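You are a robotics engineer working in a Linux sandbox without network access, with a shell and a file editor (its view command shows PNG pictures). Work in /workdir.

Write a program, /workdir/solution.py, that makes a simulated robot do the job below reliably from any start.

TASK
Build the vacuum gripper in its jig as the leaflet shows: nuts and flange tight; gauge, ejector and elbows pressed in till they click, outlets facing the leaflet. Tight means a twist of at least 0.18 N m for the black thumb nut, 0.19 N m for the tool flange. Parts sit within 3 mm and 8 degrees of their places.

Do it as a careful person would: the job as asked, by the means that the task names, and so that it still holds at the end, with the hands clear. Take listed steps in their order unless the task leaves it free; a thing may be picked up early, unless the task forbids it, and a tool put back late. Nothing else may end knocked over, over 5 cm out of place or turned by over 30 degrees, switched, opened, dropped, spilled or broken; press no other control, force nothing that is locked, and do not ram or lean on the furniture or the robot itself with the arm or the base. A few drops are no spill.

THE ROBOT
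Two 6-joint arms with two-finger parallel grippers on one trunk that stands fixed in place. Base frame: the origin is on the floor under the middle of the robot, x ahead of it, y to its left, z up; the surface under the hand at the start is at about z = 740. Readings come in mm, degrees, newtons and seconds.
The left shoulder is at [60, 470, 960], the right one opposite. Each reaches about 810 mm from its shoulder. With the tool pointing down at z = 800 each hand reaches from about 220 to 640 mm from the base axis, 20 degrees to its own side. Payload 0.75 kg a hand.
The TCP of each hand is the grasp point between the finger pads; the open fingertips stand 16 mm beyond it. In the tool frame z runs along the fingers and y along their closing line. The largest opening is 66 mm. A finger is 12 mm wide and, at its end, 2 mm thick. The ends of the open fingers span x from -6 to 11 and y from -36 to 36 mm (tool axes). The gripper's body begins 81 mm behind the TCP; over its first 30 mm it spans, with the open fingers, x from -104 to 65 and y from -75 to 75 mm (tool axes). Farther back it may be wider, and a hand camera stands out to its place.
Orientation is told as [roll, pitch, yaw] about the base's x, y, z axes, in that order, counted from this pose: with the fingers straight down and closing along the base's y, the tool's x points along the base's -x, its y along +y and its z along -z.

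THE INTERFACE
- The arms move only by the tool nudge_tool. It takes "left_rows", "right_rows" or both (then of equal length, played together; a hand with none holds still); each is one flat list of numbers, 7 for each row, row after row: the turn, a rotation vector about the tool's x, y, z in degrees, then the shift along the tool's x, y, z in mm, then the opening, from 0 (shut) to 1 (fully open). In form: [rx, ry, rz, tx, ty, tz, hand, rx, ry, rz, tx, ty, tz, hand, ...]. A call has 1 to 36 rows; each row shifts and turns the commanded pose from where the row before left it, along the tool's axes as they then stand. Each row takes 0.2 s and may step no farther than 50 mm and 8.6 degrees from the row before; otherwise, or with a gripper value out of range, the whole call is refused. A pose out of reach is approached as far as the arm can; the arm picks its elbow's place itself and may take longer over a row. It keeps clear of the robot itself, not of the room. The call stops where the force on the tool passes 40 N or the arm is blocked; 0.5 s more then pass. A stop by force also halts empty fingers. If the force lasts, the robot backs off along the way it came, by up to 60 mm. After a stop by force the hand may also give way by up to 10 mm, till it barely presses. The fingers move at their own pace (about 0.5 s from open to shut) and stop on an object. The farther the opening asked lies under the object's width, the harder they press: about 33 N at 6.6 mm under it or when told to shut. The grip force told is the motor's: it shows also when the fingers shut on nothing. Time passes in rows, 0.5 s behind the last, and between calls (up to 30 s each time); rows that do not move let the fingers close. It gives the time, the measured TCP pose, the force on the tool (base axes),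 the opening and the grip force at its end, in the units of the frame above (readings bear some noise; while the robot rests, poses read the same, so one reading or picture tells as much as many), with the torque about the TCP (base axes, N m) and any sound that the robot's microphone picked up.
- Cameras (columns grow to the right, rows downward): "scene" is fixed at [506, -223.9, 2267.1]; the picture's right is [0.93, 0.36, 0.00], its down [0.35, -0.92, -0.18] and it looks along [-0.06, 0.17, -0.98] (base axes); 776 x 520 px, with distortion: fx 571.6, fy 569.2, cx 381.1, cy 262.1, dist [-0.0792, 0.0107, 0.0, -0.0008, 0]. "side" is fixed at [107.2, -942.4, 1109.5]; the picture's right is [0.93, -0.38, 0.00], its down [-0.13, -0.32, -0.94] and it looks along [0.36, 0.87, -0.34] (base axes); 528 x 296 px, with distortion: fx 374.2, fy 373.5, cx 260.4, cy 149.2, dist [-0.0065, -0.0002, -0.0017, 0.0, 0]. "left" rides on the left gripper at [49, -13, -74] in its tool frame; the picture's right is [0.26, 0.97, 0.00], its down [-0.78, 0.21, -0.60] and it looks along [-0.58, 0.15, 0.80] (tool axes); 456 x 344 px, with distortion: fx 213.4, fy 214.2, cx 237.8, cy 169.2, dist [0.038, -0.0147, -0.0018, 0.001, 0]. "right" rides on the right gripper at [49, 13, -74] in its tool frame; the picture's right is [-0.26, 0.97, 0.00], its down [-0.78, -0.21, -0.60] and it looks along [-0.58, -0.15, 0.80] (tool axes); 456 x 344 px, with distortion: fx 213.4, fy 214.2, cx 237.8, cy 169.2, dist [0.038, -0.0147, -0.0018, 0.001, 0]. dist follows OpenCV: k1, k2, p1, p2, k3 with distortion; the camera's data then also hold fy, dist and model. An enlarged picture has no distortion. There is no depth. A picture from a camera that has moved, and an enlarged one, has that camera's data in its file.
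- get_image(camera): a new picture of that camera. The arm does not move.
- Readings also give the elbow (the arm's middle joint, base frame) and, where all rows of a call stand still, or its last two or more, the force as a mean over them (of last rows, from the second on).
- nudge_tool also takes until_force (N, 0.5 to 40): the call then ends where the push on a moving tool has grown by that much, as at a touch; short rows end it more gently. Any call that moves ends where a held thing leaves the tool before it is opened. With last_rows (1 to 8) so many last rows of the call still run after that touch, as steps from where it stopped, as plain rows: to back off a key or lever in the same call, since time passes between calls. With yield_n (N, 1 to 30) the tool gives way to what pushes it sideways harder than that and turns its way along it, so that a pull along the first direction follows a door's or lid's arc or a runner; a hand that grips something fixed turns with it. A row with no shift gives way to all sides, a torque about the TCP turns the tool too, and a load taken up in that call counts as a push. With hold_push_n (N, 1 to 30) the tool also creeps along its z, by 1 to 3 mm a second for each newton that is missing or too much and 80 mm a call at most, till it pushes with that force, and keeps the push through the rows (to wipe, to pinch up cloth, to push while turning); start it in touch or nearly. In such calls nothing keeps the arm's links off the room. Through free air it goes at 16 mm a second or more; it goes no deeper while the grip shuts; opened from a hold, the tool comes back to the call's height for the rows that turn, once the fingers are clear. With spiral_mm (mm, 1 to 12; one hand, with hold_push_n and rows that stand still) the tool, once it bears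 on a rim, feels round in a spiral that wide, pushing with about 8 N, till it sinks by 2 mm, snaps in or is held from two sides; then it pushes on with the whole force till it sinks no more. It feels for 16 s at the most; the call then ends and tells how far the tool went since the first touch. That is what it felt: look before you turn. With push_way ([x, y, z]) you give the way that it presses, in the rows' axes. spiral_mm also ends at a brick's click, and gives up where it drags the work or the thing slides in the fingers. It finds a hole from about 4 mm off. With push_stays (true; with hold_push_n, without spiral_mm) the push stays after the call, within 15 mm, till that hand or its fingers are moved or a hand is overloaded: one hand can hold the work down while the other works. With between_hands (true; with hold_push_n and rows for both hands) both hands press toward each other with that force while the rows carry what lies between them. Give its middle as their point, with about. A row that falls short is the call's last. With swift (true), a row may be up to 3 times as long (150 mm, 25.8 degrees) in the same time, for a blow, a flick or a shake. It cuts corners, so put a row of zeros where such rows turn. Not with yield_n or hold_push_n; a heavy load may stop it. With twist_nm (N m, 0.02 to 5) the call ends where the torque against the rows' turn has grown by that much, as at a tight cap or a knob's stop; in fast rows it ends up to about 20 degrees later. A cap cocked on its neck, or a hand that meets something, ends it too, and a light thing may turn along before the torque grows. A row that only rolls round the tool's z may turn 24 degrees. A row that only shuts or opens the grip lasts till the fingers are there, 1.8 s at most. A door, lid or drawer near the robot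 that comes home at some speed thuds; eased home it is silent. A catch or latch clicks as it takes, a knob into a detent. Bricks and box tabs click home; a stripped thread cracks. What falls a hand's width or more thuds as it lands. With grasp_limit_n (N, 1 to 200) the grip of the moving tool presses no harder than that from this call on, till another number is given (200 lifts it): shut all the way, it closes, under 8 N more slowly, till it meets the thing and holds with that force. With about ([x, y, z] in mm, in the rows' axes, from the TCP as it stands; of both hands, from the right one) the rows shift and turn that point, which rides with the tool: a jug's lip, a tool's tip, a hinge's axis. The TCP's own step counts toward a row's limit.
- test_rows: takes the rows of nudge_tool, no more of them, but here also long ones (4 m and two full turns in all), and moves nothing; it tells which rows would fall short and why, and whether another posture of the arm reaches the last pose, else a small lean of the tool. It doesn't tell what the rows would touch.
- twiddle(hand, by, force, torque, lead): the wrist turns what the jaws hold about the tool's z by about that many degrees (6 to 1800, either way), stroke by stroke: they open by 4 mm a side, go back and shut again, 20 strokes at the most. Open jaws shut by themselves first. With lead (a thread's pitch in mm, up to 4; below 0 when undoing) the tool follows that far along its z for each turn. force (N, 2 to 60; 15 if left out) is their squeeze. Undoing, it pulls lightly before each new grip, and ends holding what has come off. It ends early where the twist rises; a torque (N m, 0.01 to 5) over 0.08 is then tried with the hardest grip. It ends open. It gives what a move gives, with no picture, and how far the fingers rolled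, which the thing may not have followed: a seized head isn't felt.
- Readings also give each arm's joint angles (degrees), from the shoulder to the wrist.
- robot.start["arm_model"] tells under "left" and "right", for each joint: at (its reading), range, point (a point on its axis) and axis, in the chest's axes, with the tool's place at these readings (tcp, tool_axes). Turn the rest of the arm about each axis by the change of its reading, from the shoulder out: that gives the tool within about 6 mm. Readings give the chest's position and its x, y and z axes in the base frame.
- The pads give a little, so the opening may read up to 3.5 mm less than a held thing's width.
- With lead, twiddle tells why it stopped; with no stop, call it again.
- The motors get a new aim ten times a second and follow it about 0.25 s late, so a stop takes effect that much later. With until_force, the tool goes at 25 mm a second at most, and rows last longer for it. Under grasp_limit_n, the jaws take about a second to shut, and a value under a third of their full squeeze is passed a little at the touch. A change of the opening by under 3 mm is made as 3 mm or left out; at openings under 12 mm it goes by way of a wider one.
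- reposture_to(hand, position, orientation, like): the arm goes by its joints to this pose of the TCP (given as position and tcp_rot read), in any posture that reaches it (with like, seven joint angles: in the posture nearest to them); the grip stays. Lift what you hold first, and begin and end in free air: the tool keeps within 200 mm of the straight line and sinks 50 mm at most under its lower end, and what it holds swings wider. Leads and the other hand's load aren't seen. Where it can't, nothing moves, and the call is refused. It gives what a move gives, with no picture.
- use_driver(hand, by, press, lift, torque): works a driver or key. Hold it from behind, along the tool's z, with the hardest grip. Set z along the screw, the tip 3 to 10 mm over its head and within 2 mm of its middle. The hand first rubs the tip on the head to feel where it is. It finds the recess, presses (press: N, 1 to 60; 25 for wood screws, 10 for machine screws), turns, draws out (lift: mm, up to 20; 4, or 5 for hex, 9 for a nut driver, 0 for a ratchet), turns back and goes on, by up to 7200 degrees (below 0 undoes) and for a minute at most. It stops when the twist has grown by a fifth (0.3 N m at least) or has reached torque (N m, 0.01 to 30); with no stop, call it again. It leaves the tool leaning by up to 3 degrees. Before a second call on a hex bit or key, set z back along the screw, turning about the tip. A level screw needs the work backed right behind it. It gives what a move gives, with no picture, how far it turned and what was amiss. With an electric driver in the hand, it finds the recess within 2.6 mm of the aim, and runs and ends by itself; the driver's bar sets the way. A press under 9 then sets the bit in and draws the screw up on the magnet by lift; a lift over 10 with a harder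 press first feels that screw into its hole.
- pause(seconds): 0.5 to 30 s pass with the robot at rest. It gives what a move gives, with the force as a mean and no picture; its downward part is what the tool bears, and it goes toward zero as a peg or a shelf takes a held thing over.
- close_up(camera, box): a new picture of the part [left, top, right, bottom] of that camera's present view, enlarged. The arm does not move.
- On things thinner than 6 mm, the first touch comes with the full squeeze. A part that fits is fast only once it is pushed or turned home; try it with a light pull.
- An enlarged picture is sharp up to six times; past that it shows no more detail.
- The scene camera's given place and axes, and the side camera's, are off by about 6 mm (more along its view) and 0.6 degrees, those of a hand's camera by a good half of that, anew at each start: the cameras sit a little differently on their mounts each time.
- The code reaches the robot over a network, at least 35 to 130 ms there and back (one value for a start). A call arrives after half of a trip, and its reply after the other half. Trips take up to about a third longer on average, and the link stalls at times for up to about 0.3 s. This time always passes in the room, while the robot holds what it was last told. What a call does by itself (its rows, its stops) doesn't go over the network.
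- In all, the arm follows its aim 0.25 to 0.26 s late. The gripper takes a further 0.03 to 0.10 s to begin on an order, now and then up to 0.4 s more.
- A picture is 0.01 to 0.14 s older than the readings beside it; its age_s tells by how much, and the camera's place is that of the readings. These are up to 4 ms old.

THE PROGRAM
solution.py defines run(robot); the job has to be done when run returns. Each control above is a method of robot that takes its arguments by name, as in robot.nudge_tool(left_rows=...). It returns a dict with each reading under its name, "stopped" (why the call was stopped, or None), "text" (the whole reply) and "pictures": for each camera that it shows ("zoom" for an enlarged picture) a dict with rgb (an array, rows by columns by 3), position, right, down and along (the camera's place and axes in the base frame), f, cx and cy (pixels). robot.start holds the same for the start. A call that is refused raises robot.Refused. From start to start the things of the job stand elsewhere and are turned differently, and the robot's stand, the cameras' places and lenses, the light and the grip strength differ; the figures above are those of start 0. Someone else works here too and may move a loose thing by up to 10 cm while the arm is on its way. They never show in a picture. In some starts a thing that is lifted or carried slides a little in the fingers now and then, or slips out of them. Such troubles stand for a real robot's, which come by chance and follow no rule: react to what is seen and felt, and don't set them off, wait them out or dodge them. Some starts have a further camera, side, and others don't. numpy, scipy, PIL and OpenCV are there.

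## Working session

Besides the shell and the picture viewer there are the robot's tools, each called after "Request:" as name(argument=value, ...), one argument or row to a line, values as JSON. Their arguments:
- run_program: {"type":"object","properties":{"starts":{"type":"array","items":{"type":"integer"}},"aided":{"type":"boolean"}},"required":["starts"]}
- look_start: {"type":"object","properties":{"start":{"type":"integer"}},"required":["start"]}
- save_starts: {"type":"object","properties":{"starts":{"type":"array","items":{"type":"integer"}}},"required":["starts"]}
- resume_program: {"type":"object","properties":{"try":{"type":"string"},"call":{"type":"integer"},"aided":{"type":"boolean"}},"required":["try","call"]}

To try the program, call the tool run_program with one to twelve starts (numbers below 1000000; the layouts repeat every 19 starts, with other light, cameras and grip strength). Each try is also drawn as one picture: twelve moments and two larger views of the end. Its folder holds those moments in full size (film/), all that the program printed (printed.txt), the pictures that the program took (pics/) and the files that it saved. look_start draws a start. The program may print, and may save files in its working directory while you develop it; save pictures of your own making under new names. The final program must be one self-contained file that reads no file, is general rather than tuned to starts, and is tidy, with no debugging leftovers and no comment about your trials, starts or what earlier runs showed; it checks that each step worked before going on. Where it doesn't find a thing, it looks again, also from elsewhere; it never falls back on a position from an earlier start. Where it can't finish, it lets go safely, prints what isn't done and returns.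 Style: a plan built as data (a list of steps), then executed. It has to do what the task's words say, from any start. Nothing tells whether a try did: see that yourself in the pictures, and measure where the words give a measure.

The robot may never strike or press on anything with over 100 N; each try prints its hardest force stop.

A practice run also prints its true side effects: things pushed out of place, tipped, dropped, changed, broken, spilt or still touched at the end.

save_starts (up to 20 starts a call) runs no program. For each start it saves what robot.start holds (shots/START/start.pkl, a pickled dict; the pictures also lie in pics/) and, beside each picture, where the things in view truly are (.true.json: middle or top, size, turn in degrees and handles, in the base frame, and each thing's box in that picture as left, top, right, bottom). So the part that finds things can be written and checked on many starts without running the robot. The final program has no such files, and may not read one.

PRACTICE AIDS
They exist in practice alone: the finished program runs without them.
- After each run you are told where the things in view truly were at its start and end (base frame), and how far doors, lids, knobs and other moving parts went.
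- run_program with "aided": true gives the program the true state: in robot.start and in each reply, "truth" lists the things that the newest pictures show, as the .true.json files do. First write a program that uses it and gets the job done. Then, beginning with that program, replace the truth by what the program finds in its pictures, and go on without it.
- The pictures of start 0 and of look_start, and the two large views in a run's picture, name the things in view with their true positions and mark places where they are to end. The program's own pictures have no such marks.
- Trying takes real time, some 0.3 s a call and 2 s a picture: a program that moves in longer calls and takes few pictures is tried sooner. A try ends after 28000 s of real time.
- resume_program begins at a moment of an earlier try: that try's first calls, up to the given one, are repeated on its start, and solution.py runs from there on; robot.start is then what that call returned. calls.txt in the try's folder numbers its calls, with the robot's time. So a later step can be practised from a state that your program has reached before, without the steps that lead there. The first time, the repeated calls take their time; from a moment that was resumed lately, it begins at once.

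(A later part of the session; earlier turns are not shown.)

```bash
cd /workdir; ls; ls runs | tail; cat solution.py; wc -l src/*.py
```

```text
dev
mont.py
pics
runs
shots
solution.py
src
start0
040_start138
040_start140
040_start191
040_start196
040_start201
040_start203
040_start208
040_start218
040_start220
040_start224
import sys; sys.path.insert(0,'/workdir/dev')
from rig2 import *

DROPS.update({133:(13,15),138:(11,15,17),191:(11,13,17),136:(11,13,15,17)})
def fix(b):
    step=PLAN[12];part=b.placed[PLAN[11]];goal=b.goal(step)
    arm,grasp,hover,yaws=b.way_to_turn(part);b.use(arm);arm.travel(hover,b.things,grasp.opening(12))
    seat=b.locate(arm,goal);Screwing(arm,grasp,seat,0,1.5).turn_back(*yaws);arm.travel(hover,b.things);b.locate(arm,goal);b.tighten(step)

def run(robot): main(robot,**(dict(resume=("040_start140",13),stop=19,fix=fix) if robot.start["t"]>1 else {}))
    88 src/a_frames.py
   184 src/b_shapes.py
   218 src/c_vision.py
   256 src/d_survey.py
   397 src/e_arm.py
   174 src/f_planner.py
   205 src/g_cell.py
    83 src/h_routes.py
   424 src/i_builder.py
    29 src/j_run.py
  2058 total
```

```bash
cd /workdir; cat src/e_arm.py
```

```text
# ---------------------------------------------------------------------------- the arms

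UPPER_ARM, FOREARM, TOOL = 305.8, 300.0, 200.0
JOINT_RANGE = np.array([[-100, -60, 17, -115, 14, -165], [100, 80, 150, 115, 121, 165]])
PLAY = np.array([0.28, 0.8, 0.25, 0.08, 0.05, 0.2])
SAG = np.array([0.0, 0.5, 0.3, 0.0, 0.3, 0.0])
STIFFNESS = np.array([43.0, 265.0, 227.0, 10.4, 37.0, 10.4])  # N m for each radian
OPEN = 66.0
ROWS_AT_ONCE = 32


def forward(q):
    """The tool's pose from the shoulder; q may be a stack of joint angles."""
    q = np.moveaxis(q, -1, 0)
    return (turn('z', q[0]) @ turn('y', q[1]) @ shift(z=UPPER_ARM) @ turn('y', q[2]) @ shift(z=FOREARM)
            @ turn('z', q[3]) @ turn('y', q[4]) @ turn('z', q[5]) @ shift(z=TOOL))


def backward(T):
    """The joint angles for a pose from the shoulder. Out of reach, the elbow angle is negative."""
    x, y, z = np.moveaxis(T[..., :3, 3] - TOOL * T[..., :3, 2], -1, 0)
    cosine = (x * x + y * y + z * z - UPPER_ARM ** 2 - FOREARM ** 2) / (2 * UPPER_ARM * FOREARM)
    elbow = np.arccos(np.clip(cosine, -1, 1))
    shoulder = np.arctan2(np.hypot(x, y), z) - np.arctan2(FOREARM * np.sin(elbow), UPPER_ARM + FOREARM * np.cos(elbow))
    swing, shoulder, elbow = np.degrees([np.arctan2(y, x), shoulder, elbow])
    M = turn('y', -shoulder - elbow) @ turn('z', -swing) @ T
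    wrist = np.degrees([np.arctan2(M[..., 1, 2], M[..., 0, 2]), np.arccos(np.clip(M[..., 2, 2], -1, 1)),
                        np.arctan2(M[..., 2, 1], -M[..., 2, 0])])
    return np.stack([swing, shoulder, np.where(cosine > 1, -90.0, elbow), *wrist], -1)


def strain(q):
    """Zero for an easy posture, growing toward the joints' limits and infinite beyond them."""
    room = np.minimum(q - JOINT_RANGE[0], JOINT_RANGE[1] - q)
    cost = (np.clip(1 - room / np.array([15, 5, 28, 40, 18, 30]), 0, 1) ** 2).sum(-1)
    return np.where(room.min(-1) < 0, np.inf, cost)


class Arm:
    """One arm. Its joints have offsets, found by calibration, and play, taken up by leading the command."""

    def __init__(self, robot, side):
        self.robot, self.side, self.sign = robot, side, 1 if side == 'left' else -1
        self.shoulder = np.add(robot.start['arm_model'][side]['point'][1], robot.start['chest position']) - BENCH
        self.clicked = False
        self.read(robot.start)
        self.lens = View.of(robot.start['pictures'][side])
        self.errors, self.sightings = np.zeros(17), []
        self.told_mount = inverse(self.hand) @ self.lens.T
        self.bench_colour = np.array(BEIGE)
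        self.lead, self.excess, self.opening = np.zeros(6), np.zeros(6), OPEN
        self.load, self.mishaps = None, []

    def read(self, reply):
        self.reply = reply
        rotation = Rotation.from_euler('xyz', reply[f'{self.side}_tcp_rot'], degrees=True).as_matrix()
        self.q = backward(pose(rotation, reply[f'{self.side}_position'] - BENCH - self.shoulder) @ DOWN)
        self.width, self.force, self.moment = (reply[f'{self.side}_{name}'] for name in ('width', 'force', 'moment'))
        self.clicked |= any('snap' in line or 'click' in line for line in reply['text'].splitlines() if 'heard' in line)

    def place_of(self, q, errors=None):
        """Where the hand truly is at these joint readings."""
        errors = self.errors if errors is None else errors
        return shift(*self.shoulder + errors[6:9]) @ forward(q + errors[:6] + self.droop(q, errors))

    def joints_for(self, T):
        q = backward(shift(*-self.shoulder - self.errors[6:9]) @ T) - self.errors[:6]
        return q - self.droop(q, self.errors)

    @staticmethod
    def droop(q, errors):
        """The bend of shoulder and elbow under the arm's own weight."""
        upper, fore = np.sin(np.radians(q[..., 1])), np.sin(np.radians(q[..., 1] + q[..., 2]))
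        return np.stack([0 * upper, errors[15] * (upper + 0.6 * fore), errors[16] * fore, *[0 * upper] * 3], -1)

    @property
    def hand(self):
        return self.place_of(self.q)

    @property
    def mount(self):
        return self.told_mount @ from_twist(self.errors[9:15])

    # ------------------------------------------------------------------------ moving

    @staticmethod
    def rows_for(commands, opening):
        """The rows between these commanded joint angles; a step that is too long for one row is split."""
        poses, rows = forward(np.array(commands) - SAG), []
        for step in inverse(poses[:-1]) @ poses[1:]:
            twist = to_twist(step)
            count = int(max(norm(twist[:3]) / 49.0, norm(twist[3:]) / 8.5)) + 1
            for k in range(count):
                part = to_twist(inverse(from_twist(twist * k / count)) @ from_twist(twist * (k + 1) / count))
                rows += [*part[3:], *part[:3], np.clip(opening / OPEN, 0, 1)]
        return [float(value) for value in rows]

    def send(self, commands, **options):
        self.read(self.robot.nudge_tool(**{f'{self.side}_rows': self.rows_for(commands, self.opening)}, **options))
        self.lead = commands[-1] - self.q

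    def check_reach(self, path):
        if min(q[2] for q in path) < min(self.q[2], 4):
            raise Trouble('out of reach')

    def follow(self, path, opening=None, **options):
        """Plays a list of joint readings, one to a row; tells whether it was stopped.

        What the joints fall short of, beyond their play, adds up in excess.
        """
        self.check_reach(path)
        self.opening = self.opening if opening is None else opening
        for first in range(0, len(path), ROWS_AT_ONCE):
            before, at, lead, way = self.q, self.q, self.lead, np.zeros(6)
            commands = [at + lead]
            for q in path[first:first + ROWS_AT_ONCE]:
                moving = abs(q - at) > 0.03
                way = np.where(moving, np.sign(q - at), way)
                lead = np.where(moving, way * np.maximum(way * lead, 0.7 * PLAY), lead)
                at = np.where(moving, q, at)
                commands.append(q + lead)
            self.send(commands, **options)
            went = (way != 0) & (abs(self.q - before) > 0.15)
            lead = np.where(went, way * PLAY, np.clip(self.lead, -2 * PLAY, 2 * PLAY))
            self.lead, self.excess = lead, self.excess + self.lead - lead
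            if self.reply['stopped']:
                self.excess = np.zeros(6)
                return True
        return False

    def bearing(self, point, push):
        """By how much the command has to lead for a point of the hand to push down with that force."""
        return -np.degrees(np.degrees(self.slopes(point)[2]) * push / 1000 / STIFFNESS)

    def bear_along(self, path, push, **options):
        """Follows a short path, pushing down on what is held; nothing adds up. Tells whether it was stopped."""
        self.check_reach(path)
        leads = PLAY * np.tanh(np.diff([self.q, *path], axis=0) / 0.05) + self.bearing(TIP, push)
        self.send([self.q + self.lead + self.excess, *(path + leads)], **options)
        self.lead, self.excess = SAG if self.reply['stopped'] else self.lead, np.zeros(6)
        return bool(self.reply['stopped'])

    def eased(self, path):
        """The path with more rows where a stretched elbow moves, as its friction then reads as a large force."""
        pairs = zip([self.q, *path], path)
        return [q for a, b in pairs for q in np.linspace(a, b, int(abs(b[2] - a[2]) / max(a[2] / 31, 0.9) ** 3) + 2)[1:]]

    def move(self, path, opening=None):
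        """Follows a path through free air."""
        stopped = self.follow(self.eased(path), opening)
        self.excess = np.zeros(6)
        if stopped:
            raise Trouble('the hand met something')

    def relax(self):
        """Takes back the push that has built up against something."""
        self.send(np.linspace(self.q + self.lead + self.excess, self.q, 4))
        self.lead, self.excess = np.zeros(6), np.zeros(6)

    def grip(self, opening):
        self.follow([self.q], opening)

    def spaced(self, start, goal, pace=32.0):
        """Rows for a move by the joints."""
        trail = forward(np.linspace(start, goal, 9))
        steps = np.array([to_twist(step) for step in inverse(trail[:-1]) @ trail[1:]])
        count = 8 * max(norm(steps[:, :3]).max() / pace, norm(steps[:, 3:]).max() / 5.5)
        return list(np.linspace(start, goal, int(count) + 2)[1:])

    def straight(self, goal, pace=12.0):
        """Rows for a straight move of the hand."""
        start = self.hand
        step = to_twist(inverse(start) @ goal)
        count = int(max(norm(step[:3]) / pace, norm(step[3:]) / 5.0)) + 1
        return self.joints_for(np.array([between(start, goal, (k + 1) / count) for k in range(count)]))

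    def miss(self, goal, point):
        hand = self.hand
        return np.r_[carry(goal, point) - carry(hand, point), to_twist(goal @ inverse(hand))[3:]]

    def slopes(self, point):
        """How a point of the hand shifts, and the hand turns, for each degree of each joint."""
        return np.array([self.miss(T, point) for T in self.place_of(self.q + 0.1 * np.eye(6))]).T / 0.1

    def correction(self, goal, point, weights):
        """Joint readings that bring a point of the hand to its goal, sparing joints that would have to reverse."""
        slopes, wanted = self.slopes(point) * weights[:, None], self.miss(goal, point) * weights
        damping = np.full(6, 0.02)
        for _ in range(3):
            change = np.linalg.solve(slopes.T @ slopes + np.diag(damping), slopes.T @ wanted)
            slack = np.maximum(0.7 * PLAY - np.sign(change) * self.lead, 0)
            damping = np.maximum(damping, 0.05 * slack / (abs(change) + 0.02) * (slopes ** 2).sum(0) * (slack > abs(change)))
        return self.q + change

    def settle(self, goal, point=TIP, across=0.8, along=1.5, angle=1.2, tries=5):
        """Corrects until the point is within these bounds of its goal; tells whether it got there."""
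        weights = 1 / np.array([across, across, along, angle, angle, angle])
        for attempt in range(tries + 1):
            miss = self.miss(goal, point) * weights
            if max(norm(miss[:2]), abs(miss[2]), norm(miss[3:])) < 1:
                return True
            if attempt < tries:
                self.follow(self.spaced(self.q, self.q + 0.8 * (self.correction(goal, point, weights) - self.q), 12.0))
        return False

    def lower(self, goal, point, pace=1.5, patience=6.0):
        """Lowers a point of the hand step by step, steering it over its goal, till it is there or sinks no more.

        Gives the height that is left.
        """
        weights, idle = 1 / np.array([0.5, 0.5, 1.0, 1.5, 1.5, 1.5]), 0.0
        height = lowest = -self.miss(goal, point)[2]
        while height > 0.4 and idle < (3 if self.force[2] > 9 else patience if self.force[2] > 5.5 else 3 * patience):
            step = min(pace, height + 0.5)
            aim = shift(z=height - step) @ between(shift(z=-height) @ self.hand, goal, 0.7)
            if self.follow(self.spaced(self.q, self.correction(aim, point, weights), 12.0)):
                break
            height = -self.miss(goal, point)[2]
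            lowest, idle = (height, 0.0) if height < lowest - 0.7 else (lowest, idle + step)
        return height

    def press(self, point, most=34.0, step=2.0):
        """Pushes a point of the hand straight down, harder and harder, till something clicks."""
        start, weights = self.hand, 1 / np.array([0.5, 0.5, 1.0, 1.5, 1.5, 1.5])
        self.lead, self.excess = self.lead + self.excess, np.zeros(6)
        for _ in range(int(1.6 * most / step)):
            slopes, miss = self.slopes(point), self.miss(start, point) * [1, 1, 0, 1, 1, 1]
            back = np.linalg.lstsq(slopes * weights[:, None], miss * weights, rcond=1e-3)[0]
            self.send([self.q + self.lead, self.q + self.lead + self.bearing(point, step) + back])
            if self.reply['stopped']:
                self.lead = np.zeros(6)
            if self.clicked or self.reply['stopped'] or self.force[2] > most or norm(miss[:2]) > 5:
                break
        self.relax()

    # ------------------------------------------------------------------------ keeping clear

    @staticmethod
    def balls(hands, width, load=None):
        balls = gripper_balls(round(width))
        if load is not None:
            points = carry(load.T, load.shape.skin)
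            balls = np.vstack([balls, np.c_[points, np.ones(len(points))]])
        centres = np.concatenate([carry(T, balls[:, :3]) for T in hands])
        return centres, np.tile(balls[:, 3], len(hands))

    def room(self, hands, width, things, load=None, limit=60.0):
        centres, radii = self.balls(hands, width, load)
        return clearance(centres, radii, things, min(limit, (centres[:, 2] - radii).min()))

    def body_room(self, postures, width):
        """The gap to the robot's body: the true one or the one that its controller reckons with, whichever is less."""
        hands = np.concatenate([shift(*-self.errors[6:9]) @ self.place_of(postures), self.place_of(postures - SAG, np.zeros(17))])
        hands = hands[hands[:, 0, 3] < 400]
        return clearance(*self.balls(hands, width), [BODY], 30.0) if len(hands) else 30.0

    def raised(self, q, height, radius=590.0):
        """The posture with hand and load that high at least and the wrist drawn in to that distance at most."""
        T = self.place_of(q)
        T[2, 3] += max(0.0, height - self.balls([T], OPEN, self.load)[0][:, 2].min())
        wrist = T[:3, 3] - TOOL * T[:3, 2] - self.shoulder
        span = np.sqrt(max(radius ** 2 - wrist[2] ** 2, 1e4))
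        T[:2, 3] -= wrist[:2] * max(0.0, 1 - span / norm(wrist[:2]))
        return self.joints_for(T).clip(*JOINT_RANGE)

    def travel(self, goal, things, opening=None):
        """Goes to a posture through free air, by the lowest way that keeps well clear, and slowly with the arm stretched."""
        if strain(goal) == np.inf:
            raise Trouble('out of reach')
        width, ends = max(self.width, opening or 0), np.array([self.q, goal])
        ends_room, ends_body = self.room(self.place_of(ends), width, things, self.load, 25.0), self.body_room(ends, width)
        routes = [[self.raised(self.q, *way), self.raised(goal, *way), goal]
                  for way in ((110, 590), (160, 590), (210, 580), (160, 480), (240, 480), (280, 420))]
        if norm(self.place_of(goal)[:3, 3] - self.hand[:3, 3]) < 90:
            routes.insert(0, [goal])
        options = []
        for route in routes:
            legs = [(a, b) for a, b in zip([self.q] + route, route) if abs(a - b).max() > 0.05] or [(goal, goal)]
            trail = np.array([q for a, b in legs for q in self.spaced(a, b, 14.0)])
            hands = self.place_of(trail)
            apart = np.minimum(norm(hands[:, :3, 3] - self.hand[:3, 3]), norm(hands[:, :3, 3] - hands[-1, :3, 3]))
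            needs = np.minimum(ends_room - 4 + 0.25 * apart, 30.0).round(-1).clip(ends_room - 4)
            rooms = {need: self.room(hands[needs == need], width, things, self.load) for need in set(needs)}
            off_body = self.body_room(trail, width) - min(ends_body, 20.0) + 2
            if min(rooms.values()) > min(ends_room - 10, 10) and off_body > -8:
                options.append((min(off_body, *(room - need for need, room in rooms.items())), legs))
                if options[-1][0] >= 0:
                    break
        if not options:
            raise Trouble('no clear way')
        legs = max(options, key=lambda option: option[0])[1]
        self.move([q for a, b in legs for q in self.spaced(a, b, 32.0 if min(a[2], b[2]) > 40 else 15.0)], opening)

    def tucked(self, swing):
        return self.joints_for(shift(*self.shoulder[:2]) @ turn('z', swing) @ shift(360, 0, 280) @ DOWN)

    def park(self):
        """Swings the arm out to its side, clear of the other arm and of the scene camera's view."""
        if self.sign * self.q[0] < 80:
            way = [self.q, self.raised(self.q, 170), self.tucked(self.q[0]), self.tucked(88 * self.sign)]
            self.move([q for a, b in zip(way, way[1:]) for q in self.spaced(a, b, 38.0)])

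    def wake(self):
        if self.sign * self.q[0] > 40:
            self.move(self.spaced(self.q, self.tucked(10 * self.sign), 42.0))

    # ------------------------------------------------------------------------ seeing

    def look(self, things, points=None):
        """A picture of the hand camera, enlarged round the points if any, placed by the calibration."""
        if points is None:
            picture = self.robot.get_image(camera=self.side)['pictures'][self.side]
        else:
            self.lens.T = self.hand @ self.mount
            pixels, size = self.lens.project(points).reshape(-1, 2), self.lens.size
            half = np.clip((np.ptp(pixels, axis=0) / size).max() * 0.55 + 0.03, 0.17, 0.5) * size
            middle = np.clip((pixels.min(0) + pixels.max(0)) / 2, half, size - half)
            window = [float(value) for value in (*(middle - half), *(middle + half))]
            picture = self.robot.close_up(camera=self.side, box=window)['pictures']['zoom']
        view = View.of(picture)
        view.T, view.q, view.width = self.hand @ self.mount, self.q, self.width
        pixels = np.stack(np.meshgrid(*(np.linspace(5, n - 5, 30) for n in view.size)), -1).reshape(-1, 2)
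        spots = view.on_plane(pixels)
        bare = cast(view.eye, view.rays(pixels), things)[2] < 0
        bare &= (abs(spots[:, 0] - 520) < 270) & (abs(spots[:, 1]) < 620)
        if bare.sum() > 25:
            colours = view.sample(pixels[bare], view.rgb)
            self.bench_colour = np.median(colours[colours.sum(1) >= np.percentile(colours.sum(1), 35)], 0)
        view.balance(self.bench_colour)
        return view

    # ------------------------------------------------------------------------ calibrating

    def viewpoints(self, jig, things, count):
        """Postures, as different as can be, from which the hand camera sees much of the jig."""
        random = np.random.default_rng(0).uniform(-1, 1, (6, 1500))
        aims = jig.T[:3, 3] + [-70, 110 * self.sign, 200] + random[:3].T * [130, 230, 45]
        hands = turn('z', 95 * random[3] - 40 * self.sign) @ turn('y', 28 * random[4]) @ turn('x', 25 * random[5]) @ DOWN
        hands[:, :3, 3] = aims
        marks = carry(jig.T, [(0, y, 20) for y in range(-180, 181, 30)])
        choices = []
        for hand, q in zip(hands, self.joints_for(hands)):
            self.lens.T = hand @ self.mount
            pixels = self.lens.project(marks)
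            seen = self.lens.holds(pixels, 25) & (pixels[:, 1] < 110 + 1.4 * np.maximum(70 - abs(pixels[:, 0] - 240), 0))
            if seen.sum() >= 6 and strain(q) < 0.7 and hand[0, 3] > 270 and self.room([hand], OPEN, things, limit=70) >= 60:
                choices.append((seen.sum() * self.lens.scale(marks[seen].mean(0)), q))
        if len(choices) < count:
            raise Trouble('no view of the jig')
        pool = np.array([q for _, q in sorted(choices, key=lambda item: -item[0])])
        chosen = [pool[0]]
        while len(chosen) < count:
            apart = norm((pool[:, None] - chosen) / [12, 20, 25, 25, 25, 60]).min(1)
            chosen.append(pool[apart.argmax()])
        ordered = [chosen.pop(0)]
        while chosen:
            ordered.append(chosen.pop(int(norm(np.array(chosen) - ordered[-1]).argmin())))
        return ordered

    def sight(self, view, jig, things):
        """Adds the camera's pose as the jig shows it, and fits the arm's errors to all such sightings."""
        unsure = len(self.sightings) < 3
        view.T = self.place_of(view.q) @ self.mount
        others = things + [fingers(self.place_of(view.q), view.width)]
        fits = []
        for roll in (0, -3, 3, -6, 6) if unsure else (0,):
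            guess = jig.at(view.T @ turn('z', roll) @ inverse(view.T) @ jig.T)
            fit = track([view], guess, others, (15, 15, 15, 5, 5, 3), view.T, search=60 if unsure else 25, reach=7)
            fits.append(track([view], jig.at(fit.T), others, (9, 9, 9, 3, 3, 3), view.T, reach=3))
        fit = max(fits, key=lambda fit: fit.share * fit.count)
        if fit.share > 0.55 and fit.count > 60:
            self.learn(view.q, jig.T @ inverse(fit.T) @ view.T, fit, 0.3, 0.05)
        return fit

    def sight_fingers(self, views):
        """Adds the camera's place on the hand as the fingertips show it."""
        hand, width = self.hand, views[0].width
        for view in views:
            view.T = hand @ self.mount
        fit = track(views, fingers(hand, width, 0, 1), [fingers(hand, width, 1)], (3, 3, 3, 0.4, 0.4, 0.4), views[0].T, reach=4)
        if fit.share > 0.5:
            self.learn(None, inverse(fit.T) @ views[0].T, fit, 0.15, 0.1)
        return fit

    def learn(self, q, seen, fit, blur, turn_blur):
        """Fits the arm's errors to all sightings: joint offsets, shoulder place, camera mount and droop."""
        covariance = inverse(fit.information + 1e-4 * np.eye(6)) + np.diag([blur] * 3 + [turn_blur] * 3) ** 2
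        self.sightings.append((q, seen, np.linalg.cholesky(inverse(covariance)).T))
        usual = np.array([2.5] * 6 + [12, 12, 6] + [4, 4, 6, 0.45, 0.45, 0.45] + [0.4, 0.4])

        def misfit(errors):
            mount = self.told_mount @ from_twist(errors[9:15])
            return np.concatenate([root @ to_twist(inverse(mount if q is None else self.place_of(q, errors) @ mount) @ seen)
                                   for q, seen, root in self.sightings] + [errors / usual])

        self.errors = least_squares(misfit, self.errors, loss='soft_l1', f_scale=2.0, x_scale=usual).x
```

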